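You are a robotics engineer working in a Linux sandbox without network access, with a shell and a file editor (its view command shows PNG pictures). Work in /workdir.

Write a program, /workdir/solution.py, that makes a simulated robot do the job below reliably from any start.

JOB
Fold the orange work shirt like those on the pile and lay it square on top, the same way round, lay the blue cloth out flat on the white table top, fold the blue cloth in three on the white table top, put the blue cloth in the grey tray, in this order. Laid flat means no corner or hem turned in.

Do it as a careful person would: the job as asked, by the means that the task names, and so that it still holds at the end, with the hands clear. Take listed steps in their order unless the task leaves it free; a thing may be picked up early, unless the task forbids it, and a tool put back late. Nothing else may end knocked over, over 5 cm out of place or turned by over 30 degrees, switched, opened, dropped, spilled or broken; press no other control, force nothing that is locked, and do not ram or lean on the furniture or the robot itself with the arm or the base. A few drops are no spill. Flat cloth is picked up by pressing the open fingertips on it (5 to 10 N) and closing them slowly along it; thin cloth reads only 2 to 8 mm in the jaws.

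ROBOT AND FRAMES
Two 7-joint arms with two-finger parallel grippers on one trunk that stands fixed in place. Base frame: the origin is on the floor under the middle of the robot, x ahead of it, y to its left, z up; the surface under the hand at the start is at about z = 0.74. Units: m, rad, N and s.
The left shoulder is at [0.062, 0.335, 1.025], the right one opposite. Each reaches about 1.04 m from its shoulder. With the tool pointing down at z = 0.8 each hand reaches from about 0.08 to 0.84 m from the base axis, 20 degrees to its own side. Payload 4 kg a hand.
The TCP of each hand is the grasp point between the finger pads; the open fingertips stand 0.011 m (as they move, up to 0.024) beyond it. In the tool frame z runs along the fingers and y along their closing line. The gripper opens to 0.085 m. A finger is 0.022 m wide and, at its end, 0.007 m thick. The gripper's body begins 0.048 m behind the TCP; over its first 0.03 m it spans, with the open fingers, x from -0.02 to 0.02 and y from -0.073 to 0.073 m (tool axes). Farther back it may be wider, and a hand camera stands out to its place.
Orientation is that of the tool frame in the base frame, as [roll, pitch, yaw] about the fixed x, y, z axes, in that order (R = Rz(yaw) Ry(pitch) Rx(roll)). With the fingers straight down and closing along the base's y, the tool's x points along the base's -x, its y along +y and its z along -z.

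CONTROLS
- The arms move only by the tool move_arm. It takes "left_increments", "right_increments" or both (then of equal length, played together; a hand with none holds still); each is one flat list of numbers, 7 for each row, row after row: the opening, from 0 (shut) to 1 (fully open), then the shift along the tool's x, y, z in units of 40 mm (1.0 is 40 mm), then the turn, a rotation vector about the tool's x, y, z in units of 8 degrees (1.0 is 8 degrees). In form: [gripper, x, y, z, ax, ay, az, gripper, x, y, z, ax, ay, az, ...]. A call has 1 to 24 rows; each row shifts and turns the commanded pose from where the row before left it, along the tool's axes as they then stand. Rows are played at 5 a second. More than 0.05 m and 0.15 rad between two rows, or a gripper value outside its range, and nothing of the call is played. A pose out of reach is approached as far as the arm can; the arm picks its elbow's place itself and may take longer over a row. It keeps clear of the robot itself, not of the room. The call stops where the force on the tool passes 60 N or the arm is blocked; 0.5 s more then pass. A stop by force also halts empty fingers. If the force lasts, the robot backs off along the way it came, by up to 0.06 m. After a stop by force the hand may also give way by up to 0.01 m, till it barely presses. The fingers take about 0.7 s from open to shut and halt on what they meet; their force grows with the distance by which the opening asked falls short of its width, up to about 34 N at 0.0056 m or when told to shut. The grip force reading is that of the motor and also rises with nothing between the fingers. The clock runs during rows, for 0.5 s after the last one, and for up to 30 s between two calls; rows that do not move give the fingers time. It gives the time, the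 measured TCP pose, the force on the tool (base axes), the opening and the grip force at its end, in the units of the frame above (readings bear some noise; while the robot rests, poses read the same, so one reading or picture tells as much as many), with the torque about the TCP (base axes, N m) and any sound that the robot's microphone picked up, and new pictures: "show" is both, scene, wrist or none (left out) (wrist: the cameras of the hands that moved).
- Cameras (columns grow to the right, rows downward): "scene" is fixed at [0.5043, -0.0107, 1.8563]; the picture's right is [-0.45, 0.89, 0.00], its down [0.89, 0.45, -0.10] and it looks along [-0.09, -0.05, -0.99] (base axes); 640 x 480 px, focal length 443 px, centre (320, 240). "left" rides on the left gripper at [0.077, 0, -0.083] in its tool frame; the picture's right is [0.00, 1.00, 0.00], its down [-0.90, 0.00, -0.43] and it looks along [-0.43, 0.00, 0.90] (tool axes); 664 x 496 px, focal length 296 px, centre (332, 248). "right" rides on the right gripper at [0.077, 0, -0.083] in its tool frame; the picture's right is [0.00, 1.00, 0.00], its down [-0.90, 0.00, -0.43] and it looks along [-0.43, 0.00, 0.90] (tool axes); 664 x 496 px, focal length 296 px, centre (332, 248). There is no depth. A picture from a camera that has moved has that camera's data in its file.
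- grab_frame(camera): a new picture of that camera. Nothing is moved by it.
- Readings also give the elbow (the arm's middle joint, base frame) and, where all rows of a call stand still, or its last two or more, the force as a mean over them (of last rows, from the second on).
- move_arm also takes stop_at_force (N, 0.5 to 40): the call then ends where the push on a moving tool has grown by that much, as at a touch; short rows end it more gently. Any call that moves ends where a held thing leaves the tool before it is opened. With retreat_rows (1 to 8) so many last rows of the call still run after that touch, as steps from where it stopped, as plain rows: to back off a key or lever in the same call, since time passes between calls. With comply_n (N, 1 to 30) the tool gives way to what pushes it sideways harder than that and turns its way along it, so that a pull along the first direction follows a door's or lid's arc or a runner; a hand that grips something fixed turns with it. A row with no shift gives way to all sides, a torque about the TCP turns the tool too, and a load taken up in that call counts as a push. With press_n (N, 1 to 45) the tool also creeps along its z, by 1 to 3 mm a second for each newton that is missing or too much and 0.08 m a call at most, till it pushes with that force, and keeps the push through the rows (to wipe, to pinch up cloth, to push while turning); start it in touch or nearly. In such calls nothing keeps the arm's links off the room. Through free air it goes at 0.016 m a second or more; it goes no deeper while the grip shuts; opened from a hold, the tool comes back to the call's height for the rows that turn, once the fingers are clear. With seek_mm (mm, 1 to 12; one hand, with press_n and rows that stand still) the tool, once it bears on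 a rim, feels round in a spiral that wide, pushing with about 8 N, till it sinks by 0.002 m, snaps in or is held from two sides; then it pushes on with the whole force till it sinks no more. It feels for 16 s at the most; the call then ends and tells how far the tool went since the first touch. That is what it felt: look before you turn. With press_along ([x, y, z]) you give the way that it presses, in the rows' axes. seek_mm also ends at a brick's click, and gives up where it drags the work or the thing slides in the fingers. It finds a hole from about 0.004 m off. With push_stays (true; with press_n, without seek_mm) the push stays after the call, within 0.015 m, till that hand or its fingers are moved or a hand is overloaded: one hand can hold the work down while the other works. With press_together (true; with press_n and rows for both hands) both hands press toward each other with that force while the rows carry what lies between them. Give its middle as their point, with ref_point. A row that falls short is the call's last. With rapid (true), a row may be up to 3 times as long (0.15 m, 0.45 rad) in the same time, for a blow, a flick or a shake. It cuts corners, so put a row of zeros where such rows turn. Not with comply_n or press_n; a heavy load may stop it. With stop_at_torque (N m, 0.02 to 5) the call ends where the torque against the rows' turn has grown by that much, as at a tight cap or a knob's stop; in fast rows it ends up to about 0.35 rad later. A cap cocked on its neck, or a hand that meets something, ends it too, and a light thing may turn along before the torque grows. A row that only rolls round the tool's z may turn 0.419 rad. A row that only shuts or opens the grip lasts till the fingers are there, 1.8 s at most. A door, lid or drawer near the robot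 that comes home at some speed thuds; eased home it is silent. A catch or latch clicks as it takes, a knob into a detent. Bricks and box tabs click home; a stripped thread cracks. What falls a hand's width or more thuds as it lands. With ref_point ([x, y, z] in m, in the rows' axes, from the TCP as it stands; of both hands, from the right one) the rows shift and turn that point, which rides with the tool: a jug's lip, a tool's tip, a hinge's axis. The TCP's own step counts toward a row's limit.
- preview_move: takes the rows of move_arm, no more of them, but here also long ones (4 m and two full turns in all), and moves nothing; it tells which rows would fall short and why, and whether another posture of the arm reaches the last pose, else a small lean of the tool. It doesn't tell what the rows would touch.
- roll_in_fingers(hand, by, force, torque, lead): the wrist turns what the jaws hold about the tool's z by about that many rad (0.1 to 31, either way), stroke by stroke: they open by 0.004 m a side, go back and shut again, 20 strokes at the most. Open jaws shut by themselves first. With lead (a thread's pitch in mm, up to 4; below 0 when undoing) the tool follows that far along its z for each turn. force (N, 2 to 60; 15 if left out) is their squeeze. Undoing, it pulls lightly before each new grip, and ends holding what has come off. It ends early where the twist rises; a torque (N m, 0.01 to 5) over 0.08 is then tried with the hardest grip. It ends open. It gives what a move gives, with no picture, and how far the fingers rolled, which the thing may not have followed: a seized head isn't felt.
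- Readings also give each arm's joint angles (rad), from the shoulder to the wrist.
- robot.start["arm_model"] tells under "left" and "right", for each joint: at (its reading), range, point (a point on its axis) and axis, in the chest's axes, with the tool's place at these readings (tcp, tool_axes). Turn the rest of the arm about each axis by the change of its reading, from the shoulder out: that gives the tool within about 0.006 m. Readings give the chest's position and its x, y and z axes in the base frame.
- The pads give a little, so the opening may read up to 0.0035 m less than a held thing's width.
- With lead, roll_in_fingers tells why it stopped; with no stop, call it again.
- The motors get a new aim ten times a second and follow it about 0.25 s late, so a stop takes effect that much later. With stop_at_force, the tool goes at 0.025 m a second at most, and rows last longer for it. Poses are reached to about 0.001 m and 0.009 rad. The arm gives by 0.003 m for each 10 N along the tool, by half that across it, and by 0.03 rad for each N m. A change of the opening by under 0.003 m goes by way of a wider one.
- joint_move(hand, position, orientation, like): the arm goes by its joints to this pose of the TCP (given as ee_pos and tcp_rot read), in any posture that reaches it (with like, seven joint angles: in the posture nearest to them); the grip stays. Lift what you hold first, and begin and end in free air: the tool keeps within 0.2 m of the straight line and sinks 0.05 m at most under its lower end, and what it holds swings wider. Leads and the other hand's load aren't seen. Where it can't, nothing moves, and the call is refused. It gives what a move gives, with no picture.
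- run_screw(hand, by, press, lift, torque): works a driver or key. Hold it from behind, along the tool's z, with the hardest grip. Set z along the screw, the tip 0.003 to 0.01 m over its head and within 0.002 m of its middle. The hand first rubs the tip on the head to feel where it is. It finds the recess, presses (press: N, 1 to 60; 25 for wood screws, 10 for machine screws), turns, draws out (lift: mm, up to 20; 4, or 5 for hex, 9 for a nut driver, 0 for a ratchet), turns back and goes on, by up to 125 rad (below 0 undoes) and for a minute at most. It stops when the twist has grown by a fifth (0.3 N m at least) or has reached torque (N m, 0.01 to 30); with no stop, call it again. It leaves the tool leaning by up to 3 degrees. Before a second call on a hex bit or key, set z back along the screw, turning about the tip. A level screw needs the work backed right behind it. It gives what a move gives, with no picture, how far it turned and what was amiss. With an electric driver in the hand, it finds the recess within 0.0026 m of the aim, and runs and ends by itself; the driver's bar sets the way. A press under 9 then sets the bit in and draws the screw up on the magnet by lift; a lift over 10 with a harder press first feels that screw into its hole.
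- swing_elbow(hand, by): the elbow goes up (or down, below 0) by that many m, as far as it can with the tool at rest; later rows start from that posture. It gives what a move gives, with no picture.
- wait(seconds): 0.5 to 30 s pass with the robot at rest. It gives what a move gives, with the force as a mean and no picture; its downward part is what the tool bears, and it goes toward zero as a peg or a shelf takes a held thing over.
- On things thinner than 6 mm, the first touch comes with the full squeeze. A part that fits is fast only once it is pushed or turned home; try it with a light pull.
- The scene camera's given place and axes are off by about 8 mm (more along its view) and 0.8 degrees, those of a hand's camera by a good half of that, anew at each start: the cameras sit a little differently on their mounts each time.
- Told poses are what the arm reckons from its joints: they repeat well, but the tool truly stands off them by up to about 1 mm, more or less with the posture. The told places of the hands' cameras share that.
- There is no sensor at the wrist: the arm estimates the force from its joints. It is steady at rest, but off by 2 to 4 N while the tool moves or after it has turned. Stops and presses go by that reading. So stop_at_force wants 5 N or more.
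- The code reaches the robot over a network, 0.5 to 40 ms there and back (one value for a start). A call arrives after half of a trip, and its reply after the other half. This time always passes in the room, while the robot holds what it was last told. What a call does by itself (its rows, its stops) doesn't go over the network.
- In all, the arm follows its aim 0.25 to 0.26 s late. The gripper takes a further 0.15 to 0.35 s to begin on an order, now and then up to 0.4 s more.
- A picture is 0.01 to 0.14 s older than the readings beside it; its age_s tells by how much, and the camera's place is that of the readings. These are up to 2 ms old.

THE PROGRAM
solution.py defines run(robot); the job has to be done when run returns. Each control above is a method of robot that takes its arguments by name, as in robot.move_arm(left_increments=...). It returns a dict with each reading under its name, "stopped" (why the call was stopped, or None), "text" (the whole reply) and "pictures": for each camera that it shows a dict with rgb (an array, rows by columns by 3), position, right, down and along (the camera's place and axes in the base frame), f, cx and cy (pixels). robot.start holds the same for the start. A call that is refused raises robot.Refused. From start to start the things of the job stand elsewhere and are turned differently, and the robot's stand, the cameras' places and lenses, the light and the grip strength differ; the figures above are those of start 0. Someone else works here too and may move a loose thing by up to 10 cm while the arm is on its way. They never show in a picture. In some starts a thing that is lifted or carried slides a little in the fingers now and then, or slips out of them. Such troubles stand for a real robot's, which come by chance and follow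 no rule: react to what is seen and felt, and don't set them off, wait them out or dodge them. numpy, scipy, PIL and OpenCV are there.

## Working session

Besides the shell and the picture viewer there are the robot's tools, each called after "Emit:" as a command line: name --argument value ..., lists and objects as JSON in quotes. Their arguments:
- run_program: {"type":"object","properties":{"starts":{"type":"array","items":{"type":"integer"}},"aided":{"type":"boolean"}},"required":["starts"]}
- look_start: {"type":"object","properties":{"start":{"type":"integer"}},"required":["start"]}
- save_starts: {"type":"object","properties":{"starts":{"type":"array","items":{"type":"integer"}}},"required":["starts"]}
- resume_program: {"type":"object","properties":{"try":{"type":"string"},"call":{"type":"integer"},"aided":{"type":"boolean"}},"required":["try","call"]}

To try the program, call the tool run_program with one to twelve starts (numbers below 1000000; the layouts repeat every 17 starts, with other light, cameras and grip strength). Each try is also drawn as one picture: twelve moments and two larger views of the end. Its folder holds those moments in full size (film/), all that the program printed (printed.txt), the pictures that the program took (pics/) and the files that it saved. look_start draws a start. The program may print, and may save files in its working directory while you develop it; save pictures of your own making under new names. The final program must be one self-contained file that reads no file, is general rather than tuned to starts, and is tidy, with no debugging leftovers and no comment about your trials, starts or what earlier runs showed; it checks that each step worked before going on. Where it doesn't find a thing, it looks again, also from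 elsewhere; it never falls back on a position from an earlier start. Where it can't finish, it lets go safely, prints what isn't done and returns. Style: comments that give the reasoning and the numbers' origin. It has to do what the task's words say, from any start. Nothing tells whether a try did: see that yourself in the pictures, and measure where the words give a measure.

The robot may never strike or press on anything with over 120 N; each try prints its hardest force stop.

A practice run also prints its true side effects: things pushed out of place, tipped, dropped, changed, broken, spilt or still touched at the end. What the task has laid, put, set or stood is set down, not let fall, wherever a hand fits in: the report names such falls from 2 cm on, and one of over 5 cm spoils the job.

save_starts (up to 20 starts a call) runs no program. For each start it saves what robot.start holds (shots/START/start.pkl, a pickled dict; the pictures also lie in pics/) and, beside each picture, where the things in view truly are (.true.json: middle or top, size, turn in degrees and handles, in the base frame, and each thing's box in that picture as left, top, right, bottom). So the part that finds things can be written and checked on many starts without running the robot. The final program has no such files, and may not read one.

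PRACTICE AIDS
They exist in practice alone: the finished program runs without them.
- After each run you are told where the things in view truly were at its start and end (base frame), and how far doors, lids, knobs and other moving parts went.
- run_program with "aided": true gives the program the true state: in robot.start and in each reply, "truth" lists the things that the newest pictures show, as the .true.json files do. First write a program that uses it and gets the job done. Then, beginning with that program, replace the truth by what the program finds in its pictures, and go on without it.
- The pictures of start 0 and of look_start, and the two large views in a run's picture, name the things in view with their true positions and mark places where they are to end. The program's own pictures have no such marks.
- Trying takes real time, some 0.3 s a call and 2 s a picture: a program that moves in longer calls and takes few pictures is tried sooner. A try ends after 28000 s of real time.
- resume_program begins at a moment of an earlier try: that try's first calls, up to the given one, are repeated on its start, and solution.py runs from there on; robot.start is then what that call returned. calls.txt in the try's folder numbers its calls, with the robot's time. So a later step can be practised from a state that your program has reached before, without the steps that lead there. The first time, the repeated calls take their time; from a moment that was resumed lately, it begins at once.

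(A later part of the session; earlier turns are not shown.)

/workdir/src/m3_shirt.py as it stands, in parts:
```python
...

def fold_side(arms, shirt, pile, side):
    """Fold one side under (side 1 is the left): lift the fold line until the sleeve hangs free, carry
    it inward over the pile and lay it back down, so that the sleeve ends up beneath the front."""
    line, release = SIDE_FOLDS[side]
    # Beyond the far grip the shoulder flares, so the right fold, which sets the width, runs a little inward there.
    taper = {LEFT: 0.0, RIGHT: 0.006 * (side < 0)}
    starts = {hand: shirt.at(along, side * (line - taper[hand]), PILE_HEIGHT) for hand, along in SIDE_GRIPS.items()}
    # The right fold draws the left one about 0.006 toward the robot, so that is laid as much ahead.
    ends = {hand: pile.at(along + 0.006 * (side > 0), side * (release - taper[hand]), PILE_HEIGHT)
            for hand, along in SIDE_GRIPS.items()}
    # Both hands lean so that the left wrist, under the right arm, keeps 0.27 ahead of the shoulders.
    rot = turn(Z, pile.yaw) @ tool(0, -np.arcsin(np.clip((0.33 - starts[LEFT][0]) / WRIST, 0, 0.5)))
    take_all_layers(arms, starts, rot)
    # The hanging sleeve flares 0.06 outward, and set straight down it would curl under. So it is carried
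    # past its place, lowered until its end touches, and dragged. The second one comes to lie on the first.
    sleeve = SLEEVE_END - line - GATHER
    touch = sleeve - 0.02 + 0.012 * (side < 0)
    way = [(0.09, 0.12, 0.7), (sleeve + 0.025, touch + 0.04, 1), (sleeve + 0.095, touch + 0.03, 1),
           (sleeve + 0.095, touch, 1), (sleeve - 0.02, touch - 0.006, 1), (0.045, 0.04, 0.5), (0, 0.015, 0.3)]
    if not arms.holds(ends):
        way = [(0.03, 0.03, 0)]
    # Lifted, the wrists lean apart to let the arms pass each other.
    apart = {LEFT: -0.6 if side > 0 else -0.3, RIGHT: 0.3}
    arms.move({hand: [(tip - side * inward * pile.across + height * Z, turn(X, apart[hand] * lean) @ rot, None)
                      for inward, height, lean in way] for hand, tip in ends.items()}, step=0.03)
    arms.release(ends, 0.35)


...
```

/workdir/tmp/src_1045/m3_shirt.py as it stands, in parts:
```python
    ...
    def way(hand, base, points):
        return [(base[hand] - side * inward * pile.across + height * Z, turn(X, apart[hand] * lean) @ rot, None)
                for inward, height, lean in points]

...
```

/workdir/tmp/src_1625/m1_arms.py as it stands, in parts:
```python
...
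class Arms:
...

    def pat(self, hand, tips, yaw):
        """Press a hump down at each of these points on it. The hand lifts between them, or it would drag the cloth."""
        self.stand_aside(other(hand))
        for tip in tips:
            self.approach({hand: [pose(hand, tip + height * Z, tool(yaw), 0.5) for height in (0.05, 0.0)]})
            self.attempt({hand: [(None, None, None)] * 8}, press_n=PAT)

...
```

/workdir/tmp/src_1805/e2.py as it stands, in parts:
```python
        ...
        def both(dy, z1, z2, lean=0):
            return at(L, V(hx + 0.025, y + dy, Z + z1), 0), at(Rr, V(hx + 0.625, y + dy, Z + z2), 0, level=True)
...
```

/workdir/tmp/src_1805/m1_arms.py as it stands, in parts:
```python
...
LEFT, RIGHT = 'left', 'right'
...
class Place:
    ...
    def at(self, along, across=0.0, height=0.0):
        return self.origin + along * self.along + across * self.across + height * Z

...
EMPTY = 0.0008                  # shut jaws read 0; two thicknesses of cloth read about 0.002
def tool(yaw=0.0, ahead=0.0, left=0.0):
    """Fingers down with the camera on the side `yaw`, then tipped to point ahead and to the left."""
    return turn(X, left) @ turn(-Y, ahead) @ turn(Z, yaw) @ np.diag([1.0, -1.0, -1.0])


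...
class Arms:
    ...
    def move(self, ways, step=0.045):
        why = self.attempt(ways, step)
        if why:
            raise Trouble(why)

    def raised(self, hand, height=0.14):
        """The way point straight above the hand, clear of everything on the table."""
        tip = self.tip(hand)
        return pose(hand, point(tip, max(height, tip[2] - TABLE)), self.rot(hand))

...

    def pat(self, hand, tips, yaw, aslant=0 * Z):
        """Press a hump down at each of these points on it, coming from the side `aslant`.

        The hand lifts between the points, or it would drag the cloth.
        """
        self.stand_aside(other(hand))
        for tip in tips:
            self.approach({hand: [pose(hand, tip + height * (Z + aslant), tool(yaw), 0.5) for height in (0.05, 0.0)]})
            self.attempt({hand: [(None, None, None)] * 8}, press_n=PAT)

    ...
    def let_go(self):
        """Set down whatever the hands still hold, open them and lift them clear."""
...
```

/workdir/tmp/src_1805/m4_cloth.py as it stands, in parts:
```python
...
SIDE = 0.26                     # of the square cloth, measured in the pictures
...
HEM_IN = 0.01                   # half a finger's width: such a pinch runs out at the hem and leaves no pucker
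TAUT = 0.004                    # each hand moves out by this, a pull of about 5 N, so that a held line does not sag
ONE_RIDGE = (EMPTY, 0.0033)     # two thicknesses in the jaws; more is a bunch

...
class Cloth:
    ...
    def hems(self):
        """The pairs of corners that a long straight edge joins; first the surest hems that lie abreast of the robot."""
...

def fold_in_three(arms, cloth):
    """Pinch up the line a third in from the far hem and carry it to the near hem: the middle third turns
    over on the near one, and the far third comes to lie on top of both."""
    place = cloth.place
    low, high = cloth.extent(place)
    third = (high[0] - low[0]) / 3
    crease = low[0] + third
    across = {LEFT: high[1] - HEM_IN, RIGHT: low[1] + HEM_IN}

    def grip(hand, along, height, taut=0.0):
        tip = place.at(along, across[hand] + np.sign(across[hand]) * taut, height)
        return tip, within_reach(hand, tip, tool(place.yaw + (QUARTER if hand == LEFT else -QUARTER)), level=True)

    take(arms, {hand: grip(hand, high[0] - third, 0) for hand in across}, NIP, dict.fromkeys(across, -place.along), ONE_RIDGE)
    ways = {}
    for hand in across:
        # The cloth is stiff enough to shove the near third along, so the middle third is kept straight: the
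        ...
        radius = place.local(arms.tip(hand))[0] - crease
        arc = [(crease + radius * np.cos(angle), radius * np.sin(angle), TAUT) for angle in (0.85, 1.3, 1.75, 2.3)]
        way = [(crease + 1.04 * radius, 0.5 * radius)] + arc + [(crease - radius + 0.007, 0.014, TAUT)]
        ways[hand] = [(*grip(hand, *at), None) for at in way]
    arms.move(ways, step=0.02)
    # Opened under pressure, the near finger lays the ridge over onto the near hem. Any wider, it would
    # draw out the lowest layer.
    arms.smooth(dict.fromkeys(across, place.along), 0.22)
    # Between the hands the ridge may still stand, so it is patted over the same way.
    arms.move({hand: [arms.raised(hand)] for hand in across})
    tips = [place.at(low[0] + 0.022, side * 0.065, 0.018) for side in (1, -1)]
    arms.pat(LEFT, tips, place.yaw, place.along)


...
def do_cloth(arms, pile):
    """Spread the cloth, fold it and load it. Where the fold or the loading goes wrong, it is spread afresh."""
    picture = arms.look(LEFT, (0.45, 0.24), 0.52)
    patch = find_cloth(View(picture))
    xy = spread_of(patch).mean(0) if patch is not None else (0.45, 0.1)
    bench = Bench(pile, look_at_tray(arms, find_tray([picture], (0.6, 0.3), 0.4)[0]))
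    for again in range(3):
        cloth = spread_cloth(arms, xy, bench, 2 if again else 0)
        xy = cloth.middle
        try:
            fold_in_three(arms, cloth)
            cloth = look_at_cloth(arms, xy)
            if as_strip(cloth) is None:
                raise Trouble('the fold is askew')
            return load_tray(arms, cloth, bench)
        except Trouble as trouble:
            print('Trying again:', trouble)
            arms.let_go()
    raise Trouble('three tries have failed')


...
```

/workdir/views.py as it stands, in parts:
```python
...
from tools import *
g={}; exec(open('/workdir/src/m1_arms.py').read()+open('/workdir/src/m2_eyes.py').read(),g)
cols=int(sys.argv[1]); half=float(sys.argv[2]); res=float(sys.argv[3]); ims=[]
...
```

View /workdir/tmp/m.jpg

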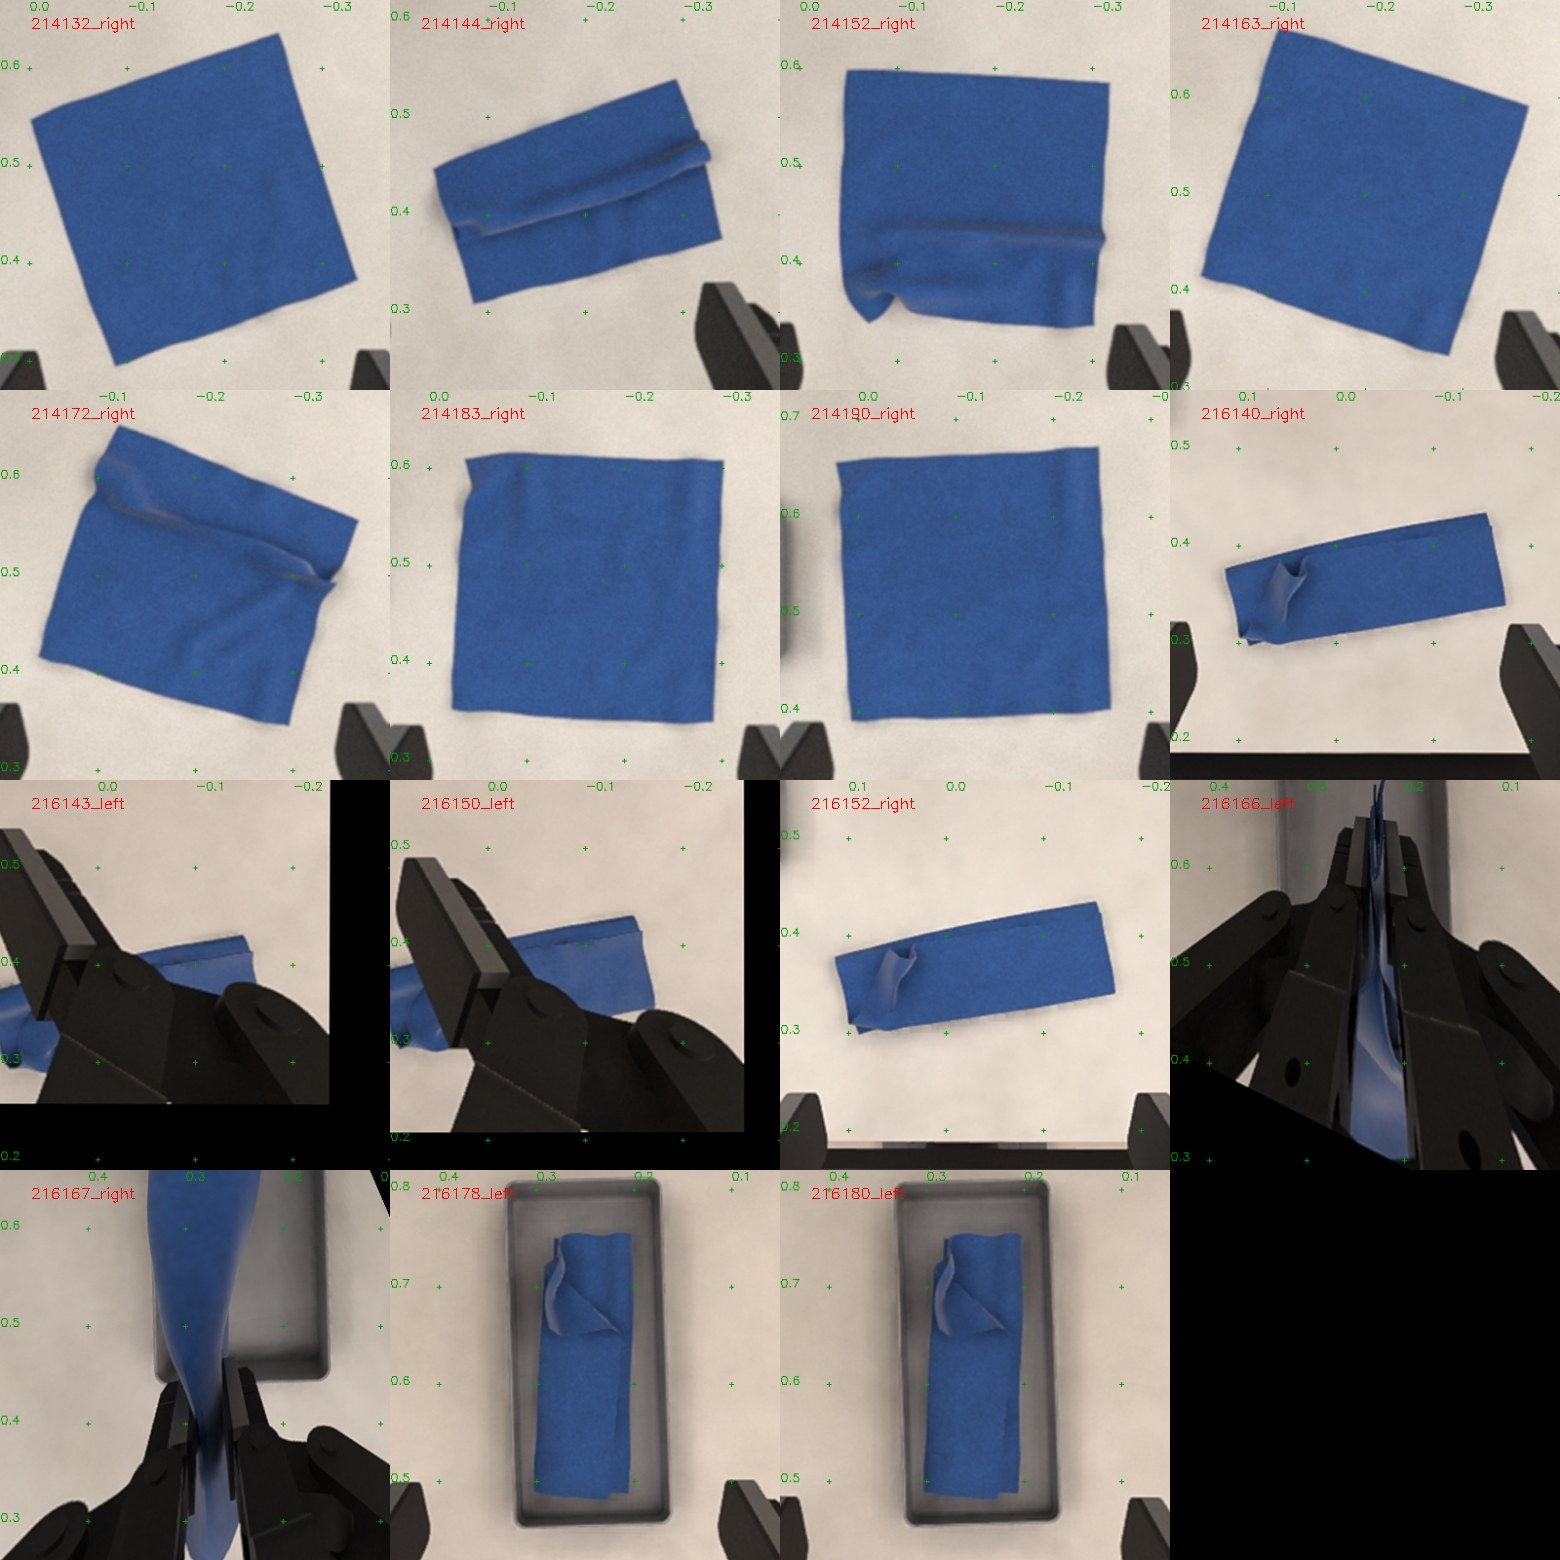

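```bash
cd /workdir && python - <<'E'
import glob,re
for lg in sorted(glob.glob('runs/0[6-8]*/log.txt')):
    L=open(lg).read().split('\n')
    for i,l in enumerate(L):
        if 'look_at_cloth' in l and l.rstrip().endswith('True)'):
            m=re.search(r'size ([\d.]+) ([\d.]+)',l); c=re.search(r'Cloth\(P\(([-\d.]+),([-\d.]+),([-\d.]+)',l)
            tr=[x for x in L[max(0,i-2):i] if 'CLOTH own' in x]
            err=''
            if tr:
                import numpy as np
                own=eval(re.search(r'own(\[.*?\]\])',tr[-1]).group(1)); own=np.array([o[:2] for o in own]); 
                err='err %s true %.3f'%(np.round((np.array([float(c.group(1)),float(c.group(2))])-own.mean(0))*1000).tolist(),np.mean([np.linalg.norm(own[k]-own[(k+1)%4]) for k in range(4)]) )
            out=[]
            for x in L[i+1:i+14]:
                if 'stroke' in x and '>0.00' in x: out.append(' '.join(a+b for a,b in re.findall(r'([lr])\[.*?\] gap ([\d.]+)',x)))
                if '!c' in x and 'held' in x: out.append('SLIP '+re.search(r'row \d+ \((\w+)',x).group(0))
                if 'fold_in_three' in x: out.append('ok'); break
                if 'wipe' in x or 'look_at' in x: break
            if out: print(lg[5:-8],m.groups(),err,'|',' ; '.join(out))
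E
```

```text
061_start49 ('0.260', '0.260') err [-1.0, 4.0] true 0.262 | l6.9 r5.5 ; l5.5 r6.4 ; l2.3 r2.3 ; ok
061_start53 ('0.269', '0.270') err [4.0, 0.0] true 0.263 | l2.3 r3.1 ; ok
061_start61 ('0.266', '0.266') err [3.0, -2.0] true 0.263 | l2.4 r3.6 ; r5.1 ; r2.4 ; ok
063_start52 ('0.264', '0.264') err [3.0, -1.0] true 0.262 | l2.7 r0.0 ; r4.4 ; r2.3 ; ok
063_start56 ('0.260', '0.258') err [-4.0, -2.0] true 0.262 | l2.4 r1.6 ; ok
063_start66 ('0.260', '0.262') err [-6.0, -2.0] true 0.263 | l2.4 r0.0 ; r2.4 ; ok
063_start78 ('0.268', '0.267') err [-2.0, 3.0] true 0.263 | l1.6 r0.0 ; r8.3 ; r0.0 ; r2.4 ; ok
065_start100 ('0.269', '0.270') err [-3.0, 2.0] true 0.262 | l0.0 r0.0 ; l1.1 r2.9 ; ok
065_start101 ('0.260', '0.261') err [-3.0, 2.0] true 0.264 | l1.4 r2.0 ; ok
065_start102 ('0.265', '0.264') err [-4.0, 5.0] true 0.264 | l0.0 r0.0 ; l6.7 r6.7 ; l4.3 r4.3 ; l3.6 r6.0 ; ok
065_start103 ('0.268', '0.268') err [-2.0, -2.0] true 0.262 | l0.0 r0.0 ; l5.2 r2.4 ; l0.0 ; l2.4 ; ok
077_start113 ('0.267', '0.268') err [0.0, 6.0] true 0.260 | l6.8 r6.8 ; l5.0 r1.4 ; l7.2 ; l6.5 ; l2.5 ; ok
077_start113 ('0.269', '0.270') err [3.0, 6.0] true 0.263 | l2.5 r2.5 ; ok
077_start122 ('0.267', '0.266') err [-3.0, -0.0] true 0.262 | l1.5 r1.2 ; ok
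077_start122 ('0.268', '0.269') err [-4.0, 1.0] true 0.264 | l0.0 r0.0 ; l0.0 r0.0 ; l2.4 r4.1 ; r2.4 ; ok
078_start11 ('0.267', '0.265') err [6.0, 5.0] true 0.261 | l2.5 r2.5 ; ok
078_start13 ('0.268', '0.267') err [3.0, -2.0] true 0.262 | l5.0 r0.0 ; l1.4 r6.1 ; r2.5 ; ok
078_start13 ('0.269', '0.271') err [1.0, -5.0] true 0.262 | l0.0 r0.0 ; l0.0 r2.2 ; l6.8 ; l2.5 ; ok
078_start14 ('0.261', '0.259') err [-4.0, -2.0] true 0.264 | l1.2 r2.4 ; SLIP row 6 (left
078_start14 ('0.261', '0.262') err [-5.0, -3.0] true 0.264 | l2.7 r1.6 ; ok
078_start2 ('0.262', '0.262') err [1.0, 1.0] true 0.262 | l4.9 r8.4 ; l2.0 r2.3 ; ok
078_start3 ('0.263', '0.262') err [-1.0, -3.0] true 0.263 | l7.3 r0.0 ; l2.0 r0.0 ; r1.1 ; ok
078_start7 ('0.259', '0.258') err [1.0, -7.0] true 0.262 | l3.9 r0.0 ; l7.2 r0.0 ; l3.6 r0.0 ; l1.5 r2.1 ; ok
078_start9 ('0.270', '0.267') err [1.0, -0.0] true 0.264 | l2.4 r1.8 ; ok
082_start11 ('0.266', '0.265') err [8.0, 6.0] true 0.260 | l2.5 r2.5 ; ok
082_start13 ('0.268', '0.269') err [2.0, -3.0] true 0.263 | l2.5 r4.7 ; r4.7 ; r6.1 ; r2.5 ; ok
082_start14 ('0.260', '0.261') err [-4.0, -3.0] true 0.263 | l1.6 r1.6 ; SLIP row 13 (left
082_start14 ('0.260', '0.262') err [-5.0, -1.0] true 0.259 | l2.4 r2.4 ; ok
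082_start2 ('0.263', '0.261') err [1.0, 2.0] true 0.263 | l1.7 r2.3 ; ok
```

```bash
cd /workdir && for r in runs/083_start2* runs/085_start2*; do echo -n "$r: "; awk '{printf "%s", ($4=="joint_move"?"J":($4=="grab_frame"?"|":"."))}' $r/calls.txt; tail -1 $r/calls.txt | awk '{print " ",$2}'; done; grep -h "stroke 0.85\|stroke 0.93" runs/08[24]*/log.txt | head -20; for r in runs/083_start2*; do stat -c '%y %n' $r/solution.py $r/film.png | cut -c12-19,36- | tr '\n' ' '; echo; done
```

```text
runs/083_start204: JJ|.|.......|.....||.......|...........|.......|...........|.|.|.|......|......|.|.....|.|.....|.|.....|.|.|...||.........|.|.|...|.|.......|......|....|......|.....|......|.|....|....|.|..............|.|.........||.........|.|  644.1
runs/083_start205: JJ|.|.......|.....||.......|.......|...........|...........J|.|.|.|......|....|.|.....|.............|......|.....|.|.|...||..........|.|  388.5
runs/083_start207: JJ|.|.......|.....||.......|.......|.......|...........|.|.|.|......|.|.....|.|......|.|...J.J...||.........|.|...|......|  359.5
runs/083_start208: JJ|.|.......|.....||.......|.......|.......|...........|.|.|.|......|.|....|........|.|......|.|...||..........|.|...|......|  352.0
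runs/083_start209: JJ|.|.......|.....||.......|.......|........|...J...........|.|.|.|....J....|....|.|.....|.....|.|......|.|...||..........|.|...|......|  381.9
runs/083_start210: JJ|.|.......|.....||.......|.......|.......|...........|.|.|.|......|.|....J|.|....|.|....|..................|.|......|.|...||.........|.|...|......|  417.4
runs/083_start211: JJ|.|.......|.....||.......|.........|........|...........|.|.|.|......|.|........|.|.|...||.........|.|  346.7
runs/083_start212: JJ|.|.......|.....||.......|...J.J...........|.......|...........|.|.|.|......|.|....J|.|.....|.|.....|.|...J.J....||.........|.|  412.8
runs/085_start213: JJ|.|.......|.....||.......|...J.J..........|.|....J.J...........  215.2
runs/085_start214: JJ|.|.......|.....||.......|...J.J.........|.|..........|.....|............J|.|.|.|......|....|.|....|..........|......|....|....|.......|.........|.....|........  472.8
runs/085_start216: JJ|.|.......|.....||.......|...J.J.......|.......|.....|.............|.|.|.|......|.|....J|.....|...........|.|......|.|...J.J....||.........|.|...|......|  448.0
runs/085_start218: JJ|.|.......|.....||.......|.............|.......|...J.....|...J............|.|.|.|....J....|....|.|.....|..............|.|......|.|...||.........|.|...|......|  486.8
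  stroke 0.85>0.00 l[0.231, -0.107, 0.787] gap 8.0 r[0.451, -0.093, 0.787] gap 8.0 10.6s
  stroke 0.85>0.00 l[0.265, -0.3, 0.786] gap 7.5 r[0.48, -0.276, 0.786] gap 6.0 8.1s
  stroke 0.85>0.00 l[0.223, -0.118, 0.787] gap 7.6 r[0.444, -0.101, 0.788] gap 8.6 12.9s
  stroke 0.85>0.00 l[0.241, -0.314, 0.786] gap 8.3 r[0.464, -0.292, 0.787] gap 8.3 9.7s
  stroke 0.85>0.00 l[0.238, -0.11, 0.786] gap 6.8 r[0.455, -0.092, 0.787] gap 6.4 12.5s
  stroke 0.85>0.00 l[0.245, -0.314, 0.786] gap 6.8 r[0.462, -0.293, 0.787] gap 6.8 10.8s
  stroke 0.85>0.00 l[0.234, -0.109, 0.787] gap 7.5 r[0.452, -0.093, 0.787] gap 7.2 13.1s
  stroke 0.85>0.00 l[0.251, -0.309, 0.786] gap 8.1 r[0.47, -0.291, 0.786] gap 8.4 12.7s
16:21:08 runs/083_start204/solution.py 00:00:00 runs/083_start204/film.png 
16:21:18 runs/083_start205/solution.py 00:00:00 runs/083_start205/film.png 
16:21:56 runs/083_start207/solution.py 00:00:00 runs/083_start207/film.png 
16:22:00 runs/083_start208/solution.py 00:00:00 runs/083_start208/film.png 
16:21:14 runs/083_start209/solution.py 00:00:00 runs/083_start209/film.png 
16:21:12 runs/083_start210/solution.py 00:00:00 runs/083_start210/film.png 
16:21:10 runs/083_start211/solution.py 00:00:00 runs/083_start211/film.png 
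16:21:08 runs/083_start212/solution.py 00:00:00 runs/083_start212/film.png 
```

```bash
cd /workdir && python - <<'E'
def sub(p,a,b):
    s=open(p).read(); assert s.count(a)==1,(p,a,s.count(a)); open(p,'w').write(s.replace(a,b))
A='src/m1_arms.py'; H='src/m3_shirt.py'; C='src/m4_cloth.py'
sub(A,'''    def pat(self, hand, tips, yaw, aslant=0 * Z):
        """Press a hump down at each of these points on it, coming from the side `aslant`.

        The hand lifts between the points, or it would drag the cloth.
        """
''','''    def pat(self, hand, tips, yaw):
        """Press a hump down at each of these points on it. The hand lifts between them, or it would drag the cloth."""
''')
sub(A,'tip + height * (Z + aslant), tool(yaw)','tip + height * Z, tool(yaw)')
sub(C,'''    # Between the hands the ridge may still stand, so it is patted over the same way.
    arms.move({hand: [arms.raised(hand)] for hand in across})
    tips = [place.at(low[0] + 0.022, side * 0.065, 0.018) for side in (1, -1)]
    arms.pat(LEFT, tips, place.yaw, place.along)
''','')
sub(C,"ONE_RIDGE = (EMPTY, 0.0033)     # two thicknesses in the jaws; more is a bunch",
      "ONE_RIDGE = (0.0018, 0.0033)    # two thicknesses in the jaws; less is held by the very tips, more is a bunch")
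sub(C,'''def fold_in_three(arms, cloth):
    """Pinch up the line a third in from the far hem and carry it to the near hem: the middle third turns
    over on the near one, and the far third comes to lie on top of both."""''','''def fold_in_three(arms, cloth, inset):
    """Pinch up the line a third in from the far hem, `inset` from its ends, and carry it to the near hem: the
    middle third turns over on the near one, and the far third comes to lie on top of both."""''')
sub(C,'''    across = {LEFT: high[1] - HEM_IN, RIGHT: low[1] + HEM_IN}
''','''    # A blurred picture makes the cloth look up to 0.01 wider than it is.
    across = {LEFT: min(high[1], SIDE / 2) - inset, RIGHT: max(low[1], -SIDE / 2) + inset}
''')
sub(C,"    for again in range(3):\n        cloth = spread_cloth","    for again in range(5):\n        cloth = spread_cloth")
sub(C,"            fold_in_three(arms, cloth)\n","            # The camera may be 0.007 off sideways, so each new try takes hold farther from the hems.\n            fold_in_three(arms, cloth, HEM_IN + 0.003 * again)\n")
sub(C,"'three tries have failed'","'five tries have failed'")
sub(H,'''            fold_side(arms, shirt, pile, side)
''','''            try:
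                fold_side(arms, shirt, pile, side)
            except Trouble as trouble:
                print('Trying again:', trouble)
                arms.let_go()
''')
E
./build.sh final; diff tmp/old_solution.py solution.py; python -m pyflakes solution.py 2>&1 | head; head -30 t_fake.py
```

```text
329,333c329,330
<     def pat(self, hand, tips, yaw, aslant=0 * Z):
<         """Press a hump down at each of these points on it, coming from the side `aslant`.
< 
<         The hand lifts between the points, or it would drag the cloth.
<         """
---
>     def pat(self, hand, tips, yaw):
>         """Press a hump down at each of these points on it. The hand lifts between them, or it would drag the cloth."""
336c333
<             self.approach({hand: [pose(hand, tip + height * (Z + aslant), tool(yaw), 0.5) for height in (0.05, 0.0)]})
---
>             self.approach({hand: [pose(hand, tip + height * Z, tool(yaw), 0.5) for height in (0.05, 0.0)]})
436c433
<     along, across = np.arange(-0.15, 0.3, CELL), np.arange(-0.22, 0.22, CELL)
---
>     along, across = np.arange(-0.15, 0.3, CELL), np.arange(-0.3, 0.3, CELL)
445,446c442,444
<                 if framed and abs((last - first) * CELL - PANEL_WIDTH) < 0.025:
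<                     middles.append((s, (across[first] + across[last - 1]) / 2))
---
>                 fit = 1 - abs((last - first) * CELL - PANEL_WIDTH) / 0.025
>                 if framed and fit > 0:
>                     middles.append((s, (across[first] + across[last - 1]) / 2, fit))
449c447,450
<         s, t = np.array(middles).T
---
>         # A sleeve between a brace and the white table can be as wide, but not so evenly nor for so long.
>         s, t, fit = np.array(middles).T
>         in_line = np.abs(t[:, None] - t) < 0.05
>         s, t = np.array([s, t])[:, in_line[np.argmax(in_line @ fit)]]
783c784,788
<             fold_side(arms, shirt, pile, side)
---
>             try:
>                 fold_side(arms, shirt, pile, side)
>             except Trouble as trouble:
>                 print('Trying again:', trouble)
>                 arms.let_go()
837c842
< ONE_RIDGE = (EMPTY, 0.0033)     # two thicknesses in the jaws; more is a bunch
---
> ONE_RIDGE = (0.0018, 0.0033)    # two thicknesses in the jaws; less is held by the very tips, more is a bunch
1121,1123c1126,1128
< def fold_in_three(arms, cloth):
<     """Pinch up the line a third in from the far hem and carry it to the near hem: the middle third turns
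<     over on the near one, and the far third comes to lie on top of both."""
---
> def fold_in_three(arms, cloth, inset):
>     """Pinch up the line a third in from the far hem, `inset` from its ends, and carry it to the near hem: the
>     middle third turns over on the near one, and the far third comes to lie on top of both."""
1128c1133,1134
<     across = {LEFT: high[1] - HEM_IN, RIGHT: low[1] + HEM_IN}
---
>     # A blurred picture makes the cloth look up to 0.01 wider than it is.
>     across = {LEFT: min(high[1], SIDE / 2) - inset, RIGHT: max(low[1], -SIDE / 2) + inset}
1147,1150d1152
<     # Between the hands the ridge may still stand, so it is patted over the same way.
<     arms.move({hand: [arms.raised(hand)] for hand in across})
<     tips = [place.at(low[0] + 0.022, side * 0.065, 0.018) for side in (1, -1)]
<     arms.pat(LEFT, tips, place.yaw, place.along)
1283c1285
<     for again in range(3):
---
>     for again in range(5):
1287c1289,1290
<             fold_in_three(arms, cloth)
---
>             # The camera may be 0.007 off sideways, so each new try takes hold farther from the hems.
>             fold_in_three(arms, cloth, HEM_IN + 0.003 * again)
1295c1298
<     raise Trouble('three tries have failed')
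---
>     raise Trouble('five tries have failed')
python3.13: No module named pyflakes
# dry run with a kinematic stand-in, to catch plain coding errors
from tools import *
import sys
from scipy.spatial.transform import Rotation
g={}; exec(open('solution.py').read(),g)
class R:
    class Refused(Exception): pass
    def __init__(s): s.start=start(0); s.now={k:v for k,v in s.start.items() if k!='pictures'}
    def move_arm(s,**k):
        for h in ('left','right'):
            if h+'_increments' in k:
                p=np.array(s.now[h+'_ee_pos']); M=Rotation.from_euler('xyz',s.now[h+'_tcp_rot']).as_matrix()
                rows=np.array(k[h+'_increments']).reshape(-1,7); assert len(rows)<=24
                for r in rows: p=p+M@r[1:4]*.04; M=M@Rotation.from_rotvec(r[4:]*np.radians(8)).as_matrix()
                s.now[h+'_ee_pos']=p.tolist(); s.now[h+'_tcp_rot']=Rotation.from_matrix(M).as_euler('xyz').tolist(); s.now[h+'_opening']=max(.006,rows[-1,0]*.085)
        s.now['stopped']=None; s.now['time']+=.5+.2*len(rows); s.now['text']=''; return dict(s.now)
    def joint_move(s,hand,position,orientation,like): s.now[hand+'_ee_pos']=position; s.now[hand+'_tcp_rot']=orientation; return dict(s.now)
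    def grab_frame(s,camera): return {'pictures':{camera:s.start['pictures']['left']}}
os.chdir('tmp'); g['_A']['calls']=0
P=g['Place']; a=g['Arms'](g['_Spy'](R())); pile=P((.283,-.2),.03)
for h,y in (('left',.27),('right',-.47)): a.unwind(h,np.array([.4,y,1.1]),g['tool'](0,.6))
g['clear_the_front'](a,P((.645,-.35),0),P((.283,-.79),0)); g['push_pile'](a,P((.283,-.79),0),pile)
print(g['find_fold_edge'](g['View'](loadpic('../runs/009_start0/pushed.png'),.008),P((.68,-.35),0)) if 0 else '')
for s,x,y in ((15,.73,-.23),(2,.63,-.25),(0,.68,-.35),(13,.63,-.35)):
    try: g['find_fold_edge'](g['View'](loadpic(f'../runs/009_start{s}/pushed.png'),.008),P((x,y),0),P((x-.4,-.2),0))
    except Exception as e: print(s,e)
g['lay_on_pile'](a,P((.67,-.35),0),pile,-.02); a.look('right',(.4,-.2)); g['fold_side'](a,pile,pile,1,.13,.15,0); a.look('right',(.4,-.2)); g['fold_side'](a,pile,pile,-1,.15,.13,0)
v=g['View'](start(6)['pictures']['left']); patch=g['find_cloth'](v); o=g['outline_of'](patch); g['flat_square'](patch); pr=g['neighbours'](o); mid=P((.55,-.15),0)
g['MIN_PAIR']=.15; pr=g['neighbours'](o); g['lay_out'](a,*pr[0],mid); g['fold_over'](a,mid,np.array([-.13,-.13]),np.array([.13,.13])); g['draw_out'](a,o,mid); g['fold_third'](a,mid,.15,-.05,.15,.01); g['extent'](patch,mid); g['put_in_tray'](a,P((.55,-.15),1.57),.15,P((.7,.3),0))
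print(open('log.txt').read())
```

```bash
cd /workdir && rm -rf tmp/src_1925 && cp -r src tmp/src_1925 && cp solution.py tmp/solution_1925.py && python -c "import solution"
```

```text
(no output)
```

Emit:
run_program --starts '[230,231,233,206,215,217,219,220]'

```text
start 230: the program ran to its end; ended at 465 s after 165 calls; force stops 0; side effects: none; picture: runs/086_start230/film.png
truly, at the start (base frame, m): orange work shirt middle [0.645, -0.3, 0.742], its own corners (two of the hem, then the upper outer ends) [[0.278, -0.051, 0.742], [0.278, -0.549, 0.742], [0.827, -0.662, 0.741], [0.827, 0.062, 0.741]], the middle of its top edge [0.959, -0.3, 0.742], 100% lying open; blue cloth middle [0.419, 0.107, 0.753], its own corners [[0.337, 0.182, 0.742], [0.384, 0.105, 0.741], [0.396, -0.016, 0.741], [0.552, 0.087, 0.741]], 43% lying open; white table top top [0.63, -0.3, 0.74], turned -90.0 degrees; wash tray top [0.661, 0.291, 0.744], turned -87.0 degrees; grey tray middle [0.661, 0.291, 0.757], turned -87.0 degrees
truly, at the end (base frame, m): orange work shirt middle [0.418, -0.742, 0.791], its own corners (two of the hem, then the upper outer ends) [[0.565, -0.712, 0.781], [0.554, -0.759, 0.781], [0.467, -0.688, 0.794], [0.458, -0.773, 0.78]], the middle of its top edge [0.597, -0.735, 0.781], 29% lying open; blue cloth middle [0.667, 0.279, 0.75], its own corners [[0.631, 0.154, 0.745], [0.695, 0.147, 0.748], [0.703, 0.407, 0.76], [0.626, 0.395, 0.745]], 35% lying open; white table top top [0.63, -0.3, 0.74], turned -90.0 degrees; wash tray top [0.665, 0.293, 0.744], turned -88.0 degrees; grey tray middle [0.665, 0.293, 0.757], turned -88.0 degrees; folded orange work shirt middle [0.434, -0.731, 0.769], turned -89.0 degrees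; folded orange work shirt middle [0.451, -0.731, 0.749], turned -90.0 degrees

start 231: the program ran to its end; ended at 424 s after 133 calls; force stops 0; side effects: none; picture: runs/086_start231/film.png
truly, at the start (base frame, m): orange work shirt middle [0.595, -0.25, 0.742], its own corners (two of the hem, then the upper outer ends) [[0.228, -0.001, 0.742], [0.228, -0.499, 0.742], [0.777, -0.612, 0.741], [0.777, 0.112, 0.741]], the middle of its top edge [0.909, -0.25, 0.742], 100% lying open; blue cloth middle [0.368, 0.157, 0.754], its own corners [[0.287, 0.232, 0.742], [0.334, 0.155, 0.741], [0.346, 0.034, 0.741], [0.442, 0.134, 0.787]], 39% lying open; white table top top [0.58, -0.25, 0.74], turned -90.0 degrees; wash tray top [0.53, 0.23, 0.744], turned -90.0 degrees; grey tray middle [0.53, 0.23, 0.757], turned -90.0 degrees
truly, at the end (base frame, m): orange work shirt middle [0.362, -0.682, 0.79], its own corners (two of the hem, then the upper outer ends) [[0.505, -0.642, 0.781], [0.479, -0.703, 0.781], [0.403, -0.631, 0.789], [0.411, -0.722, 0.78]], the middle of its top edge [0.549, -0.682, 0.781], 29% lying open; blue cloth middle [0.536, 0.224, 0.749], its own corners [[0.501, 0.349, 0.745], [0.508, 0.099, 0.745], [0.57, 0.092, 0.749], [0.592, 0.35, 0.746]], 36% lying open; white table top top [0.58, -0.25, 0.74], turned -90.0 degrees; wash tray top [0.53, 0.23, 0.744], turned -90.0 degrees; folded orange work shirt middle [0.387, -0.68, 0.769], turned -89.0 degrees; grey tray middle [0.53, 0.23, 0.757], turned -90.0 degrees; folded orange work shirt middle [0.403, -0.679, 0.749], turned -90.0 degrees

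start 233: the program ran to its end; ended at 1005 s after 371 calls; force stops 0; side effects: none; picture: runs/086_start233/film.png
truly, at the start (base frame, m): orange work shirt middle [0.595, -0.3, 0.742], its own corners (two of the hem, then the upper outer ends) [[0.228, -0.051, 0.742], [0.228, -0.549, 0.742], [0.777, -0.662, 0.741], [0.777, 0.062, 0.741]], the middle of its top edge [0.909, -0.3, 0.742], 100% lying open; blue cloth middle [0.369, 0.107, 0.753], its own corners [[0.287, 0.182, 0.742], [0.334, 0.105, 0.741], [0.346, -0.016, 0.741], [0.502, 0.087, 0.741]], 43% lying open; white table top top [0.58, -0.3, 0.74], turned -90.0 degrees; wash tray top [0.685, 0.262, 0.744], turned -178.0 degrees; grey tray middle [0.685, 0.262, 0.757], turned -178.0 degrees
truly, at the end (base frame, m): orange work shirt middle [0.379, -0.729, 0.791], its own corners (two of the hem, then the upper outer ends) [[0.539, -0.681, 0.781], [0.508, -0.754, 0.781], [0.419, -0.673, 0.789], [0.44, -0.777, 0.78]], the middle of its top edge [0.555, -0.718, 0.781], 28% lying open; blue cloth middle [0.691, 0.257, 0.752], its own corners [[0.56, 0.291, 0.745], [0.814, 0.308, 0.745], [0.828, 0.238, 0.757], [0.583, 0.184, 0.745]], 35% lying open; white table top top [0.58, -0.3, 0.74], turned -90.0 degrees; wash tray top [0.692, 0.254, 0.744], turned -174.0 degrees; grey tray middle [0.692, 0.254, 0.757], turned -174.0 degrees; folded orange work shirt middle [0.396, -0.729, 0.769], turned -87.0 degrees; folded orange work shirt middle [0.412, -0.726, 0.749], turned -89.0 degrees
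Trying again: the cloth has come unfolded
Trying again: stopped in row 3 (right hand): the held thing left the tool; the commanded pose is now the measured one

start 206: the program ran to its end; ended at 165 s after 44 calls; force stops 0; side effects: wash pile was pushed out of place; picture: runs/086_start206/film.png
truly, at the start (base frame, m): orange work shirt middle [0.595, -0.25, 0.742], its own corners (two of the hem, then the upper outer ends) [[0.228, -0.001, 0.742], [0.228, -0.499, 0.742], [0.777, -0.612, 0.741], [0.777, 0.112, 0.741]], the middle of its top edge [0.909, -0.25, 0.742], 100% lying open; blue cloth middle [0.369, 0.157, 0.753], its own corners [[0.287, 0.232, 0.742], [0.334, 0.155, 0.741], [0.346, 0.034, 0.741], [0.502, 0.137, 0.741]], 43% lying open; white table top top [0.58, -0.25, 0.74], turned -90.0 degrees; wash tray top [0.591, 0.444, 0.744], turned -172.0 degrees; grey tray middle [0.591, 0.444, 0.757], turned -172.0 degrees
truly, at the end (base frame, m): orange work shirt middle [0.352, -0.244, 0.784], its own corners (two of the hem, then the upper outer ends) [[0.481, -0.198, 0.781], [0.475, -0.362, 0.741], [0.422, -0.424, 0.741], [0.401, -0.289, 0.78]], the middle of its top edge [0.535, -0.195, 0.781], 32% lying open; blue cloth middle [0.368, 0.157, 0.753], its own corners [[0.287, 0.232, 0.742], [0.334, 0.155, 0.741], [0.341, 0.034, 0.741], [0.502, 0.137, 0.741]], 44% lying open; white table top top [0.58, -0.25, 0.74], turned -90.0 degrees; wash tray top [0.591, 0.444, 0.744], turned -172.0 degrees; folded orange work shirt middle [0.383, -0.201, 0.769], turned -88.0 degrees; folded orange work shirt middle [0.399, -0.201, 0.749], turned -90.0 degrees
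Not done: the shirt is not folded on its pile, and the cloth is not begun (the controller broke the call off; the robot may have moved).

start 215: the program ran to its end; ended at 446 s after 146 calls; force stops 0; side effects: none; picture: runs/086_start215/film.png
truly, at the start (base frame, m): orange work shirt middle [0.595, -0.25, 0.742], its own corners (two of the hem, then the upper outer ends) [[0.228, -0.001, 0.742], [0.228, -0.499, 0.742], [0.777, -0.612, 0.741], [0.777, 0.112, 0.741]], the middle of its top edge [0.909, -0.25, 0.742], 100% lying open; blue cloth middle [0.369, 0.157, 0.753], its own corners [[0.287, 0.232, 0.742], [0.334, 0.155, 0.741], [0.346, 0.034, 0.741], [0.502, 0.137, 0.741]], 43% lying open; white table top top [0.58, -0.25, 0.74], turned -90.0 degrees; wash tray top [0.754, 0.329, 0.744], turned 61.0 degrees; grey tray middle [0.754, 0.329, 0.757], turned 61.0 degrees
truly, at the end (base frame, m): orange work shirt middle [0.369, -0.67, 0.79], its own corners (two of the hem, then the upper outer ends) [[0.539, -0.608, 0.781], [0.495, -0.693, 0.781], [0.404, -0.618, 0.789], [0.441, -0.704, 0.78]], the middle of its top edge [0.541, -0.669, 0.781], 28% lying open; blue cloth middle [0.755, 0.329, 0.748], its own corners [[0.711, 0.205, 0.758], [0.853, 0.419, 0.747], [0.771, 0.466, 0.745], [0.698, 0.235, 0.745]], 36% lying open; white table top top [0.58, -0.25, 0.74], turned -90.0 degrees; wash tray top [0.753, 0.33, 0.744], turned 61.0 degrees; folded orange work shirt middle [0.386, -0.676, 0.769], turned -88.0 degrees; grey tray middle [0.753, 0.33, 0.757], turned 61.0 degrees; folded orange work shirt middle [0.402, -0.675, 0.749], turned -89.0 degrees
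Trying again: stopped in row 4 (left hand): the held thing left the tool; the commanded pose is now the measured one

start 217: the program ran to its end; ended at 413 s after 142 calls; force stops 0; side effects: none; picture: runs/086_start217/film.png
truly, at the start (base frame, m): orange work shirt middle [0.595, -0.35, 0.742], its own corners (two of the hem, then the upper outer ends) [[0.228, -0.101, 0.742], [0.228, -0.599, 0.742], [0.777, -0.712, 0.741], [0.777, 0.012, 0.741]], the middle of its top edge [0.909, -0.35, 0.742], 100% lying open; blue cloth middle [0.369, 0.057, 0.753], its own corners [[0.287, 0.132, 0.742], [0.334, 0.055, 0.741], [0.346, -0.066, 0.741], [0.502, 0.037, 0.741]], 43% lying open; white table top top [0.58, -0.35, 0.74], turned -90.0 degrees; wash tray top [0.71, 0.276, 0.744], turned 180.0 degrees; grey tray middle [0.71, 0.276, 0.757], turned 180.0 degrees
truly, at the end (base frame, m): orange work shirt middle [0.374, -0.765, 0.79], its own corners (two of the hem, then the upper outer ends) [[0.521, -0.697, 0.781], [0.485, -0.756, 0.782], [0.424, -0.701, 0.796], [0.441, -0.806, 0.78]], the middle of its top edge [0.557, -0.755, 0.781], 29% lying open; blue cloth middle [0.698, 0.269, 0.751], its own corners [[0.833, 0.211, 0.745], [0.779, 0.241, 0.745], [0.569, 0.326, 0.752], [0.569, 0.223, 0.747]], 38% lying open; white table top top [0.58, -0.35, 0.74], turned -90.0 degrees; wash tray top [0.709, 0.278, 0.744], turned 180.0 degrees; grey tray middle [0.709, 0.278, 0.757], turned 180.0 degrees; folded orange work shirt middle [0.395, -0.771, 0.769], turned -87.0 degrees; folded orange work shirt middle [0.411, -0.769, 0.749], turned -89.0 degrees

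start 219: the program ran to its end; ended at 409 s after 140 calls; force stops 0; side effects: none; picture: runs/086_start219/film.png
truly, at the start (base frame, m): orange work shirt middle [0.695, -0.2, 0.742], its own corners (two of the hem, then the upper outer ends) [[0.328, 0.049, 0.742], [0.328, -0.449, 0.742], [0.877, -0.562, 0.741], [0.877, 0.162, 0.741]], the middle of its top edge [1.009, -0.2, 0.742], 100% lying open; blue cloth middle [0.468, 0.207, 0.754], its own corners [[0.387, 0.282, 0.742], [0.434, 0.205, 0.741], [0.446, 0.084, 0.741], [0.542, 0.184, 0.787]], 39% lying open; white table top top [0.68, -0.2, 0.74], turned -90.0 degrees; wash tray top [0.63, 0.28, 0.744], turned -90.0 degrees; grey tray middle [0.63, 0.28, 0.757], turned -90.0 degrees
truly, at the end (base frame, m): orange work shirt middle [0.454, -0.627, 0.789], its own corners (two of the hem, then the upper outer ends) [[0.578, -0.597, 0.781], [0.616, -0.658, 0.781], [0.513, -0.572, 0.789], [0.482, -0.677, 0.78]], the middle of its top edge [0.635, -0.613, 0.781], 28% lying open; blue cloth middle [0.653, 0.268, 0.75], its own corners [[0.628, 0.398, 0.745], [0.607, 0.162, 0.745], [0.695, 0.138, 0.746], [0.695, 0.403, 0.76]], 34% lying open; white table top top [0.68, -0.2, 0.74], turned -90.0 degrees; wash tray top [0.638, 0.28, 0.744], turned -90.0 degrees; folded orange work shirt middle [0.488, -0.626, 0.769], turned -89.0 degrees; folded orange work shirt middle [0.505, -0.626, 0.749], turned -90.0 degrees; grey tray middle [0.638, 0.28, 0.757], turned -90.0 degrees

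start 220: the program ran to its end; ended at 382 s after 126 calls; force stops 0; side effects: none; picture: runs/086_start220/film.png
truly, at the start (base frame, m): orange work shirt middle [0.595, -0.35, 0.742], its own corners (two of the hem, then the upper outer ends) [[0.228, -0.101, 0.742], [0.228, -0.599, 0.742], [0.777, -0.712, 0.741], [0.777, 0.012, 0.741]], the middle of its top edge [0.909, -0.35, 0.742], 100% lying open; blue cloth middle [0.369, 0.057, 0.753], its own corners [[0.287, 0.132, 0.742], [0.334, 0.055, 0.741], [0.346, -0.066, 0.741], [0.502, 0.037, 0.741]], 43% lying open; white table top top [0.58, -0.35, 0.74], turned -90.0 degrees; wash tray top [0.561, 0.213, 0.744], turned 97.0 degrees; grey tray middle [0.561, 0.213, 0.757], turned 97.0 degrees
truly, at the end (base frame, m): orange work shirt middle [0.375, -0.782, 0.79], its own corners (two of the hem, then the upper outer ends) [[0.54, -0.726, 0.781], [0.506, -0.828, 0.788], [0.402, -0.735, 0.788], [0.436, -0.82, 0.78]], the middle of its top edge [0.551, -0.782, 0.781], 28% lying open; blue cloth middle [0.545, 0.216, 0.748], its own corners [[0.595, 0.089, 0.756], [0.565, 0.344, 0.748], [0.502, 0.347, 0.747], [0.515, 0.094, 0.745]], 34% lying open; white table top top [0.58, -0.35, 0.74], turned -90.0 degrees; wash tray top [0.561, 0.213, 0.744], turned 97.0 degrees; grey tray middle [0.561, 0.213, 0.757], turned 97.0 degrees; folded orange work shirt middle [0.389, -0.779, 0.769], turned -87.0 degrees; folded orange work shirt middle [0.405, -0.776, 0.749], turned -89.0 degrees
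```

```bash
cd /workdir; tail -16 runs/086_start206/calls.txt; python check.py 086 230 231 233 215 2>&1 | tail; cp tmp/m.jpg tmp/m1.jpg; python check.py 086 217 219 220 2>&1 | tail; cp tmp/m.jpg tmp/m2.jpg; for r in runs/086_start2*; do echo -n "$r: "; awk '{printf "%s", ($4=="joint_move"?"J":($4=="grab_frame"?"|":"."))}' $r/calls.txt; stat -c ' %y' $r/printed.txt $r/pics | cut -c12-20 | tr '\n' ' '; echo; done
```

```text
28 98.8 s grab_frame
29 103.6 s move_arm
30 116.0 s move_arm
31 117.3 s move_arm
32 121.0 s move_arm
33 124.4 s move_arm
34 125.9 s move_arm
35 130.4 s move_arm
36 130.4 s grab_frame
37 135.6 s move_arm
38 140.5 s move_arm
39 144.6 s move_arm
40 146.9 s move_arm
41 161.9 s move_arm
42 164.1 s move_arm
43 165.4 s move_arm
215: [124 0.268x0.271 miss 0.010 dent 0.005] [134 0.100x0.281 miss 0.010 dent 0.007] [180 0.101x0.266 miss 0.009 dent 0.012] 
230: [149 0.270x0.271 miss 0.009 dent 0.002] [156 0.098x0.276 miss 0.004 dent 0.004] [202 0.098x0.270 miss 0.008 dent 0.008] 
231: [135 0.265x0.266 miss 0.010 dent 0.002] [142 0.100x0.268 miss 0.008 dent 0.006] [166 0.102x0.271 miss 0.011 dent 0.006] 
233: [372 0.261x0.261 miss 0.006 dent 0.003] [378 0.102x0.269 miss 0.013 dent 0.009] [420 0.112x0.282 miss 0.019 dent 0.012] 
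217: [122 0.267x0.268 miss 0.009 dent 0.004] [133 0.105x0.279 miss 0.012 dent 0.008] [176 0.106x0.281 miss 0.019 dent 0.005] 
219: [123 0.268x0.270 miss 0.009 dent 0.003] [130 0.099x0.277 miss 0.010 dent 0.007] [173 0.106x0.277 miss 0.022 dent 0.008] 
220: [126 0.265x0.266 miss 0.011 dent 0.003] [133 0.096x0.269 miss 0.007 dent 0.003] [158 0.092x0.279 miss 0.008 dent 0.004] 
runs/086_start206: JJ|.|.......|.....||.......|.......|....... 20:06:48  19:52:06 
runs/086_start215: JJ|.|.......|.....||.......|...J.J.......|.......|.......|.....|.............J|.|.|.|......J|.|........|.|......|.|....||...........|.|...|......| 19:53:23  20:27:18 
runs/086_start217: JJ|.|.......|.....||.......|.......|.......|...J.....|...............|.|.|.|......|.....|....|........|.|......|.|...||.........|.|...|......| 19:26:17  20:24:48 
runs/086_start219: JJ|.|.......|.....||.......|.|...........|.......|.....|............|.|.|.|......|....|.|.....|.....|.|......|.|...||.........|.|...|......| 19:26:25  20:25:15 
runs/086_start220: JJ|.|.......|.....||.......|.......|.......|...J.....|.............|.|.|.|......|....|....|....|.|.....|.|......||.........|.| 19:26:17  20:21:43 
runs/086_start230: JJ|.|.......|.....||.......|.......|.......|.....|............|.|.|.|......|.|.....J|.....|....|....|.........|.....|.....|.|......|.|......||.........|.|...|......| 19:26:25  20:28:45 
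runs/086_start231: JJ|.|.......|.....||.......|...J.J...........|.|.......|.....J|............|.|.|.|....J.....|....|.|....|.....|.|......||.........|.| 19:27:19  20:27:28 
runs/086_start233: JJ|.|.......|.....||.......|...J.J.......|.......|.....|............|.|.|.|......|.|....|.....|.|......|.|...||.........|.|...|......|...|.|......|.....|......|.|.....|.....|.....|....|.........................|.|.....J|.....|.....|.|.....|.....|.....|..................|.....|.....|......|.....|.....|.|......|.....|.|.....|.....|.|......|.|...||..........|.|...|......| 20:33:02  20:55:12 
```

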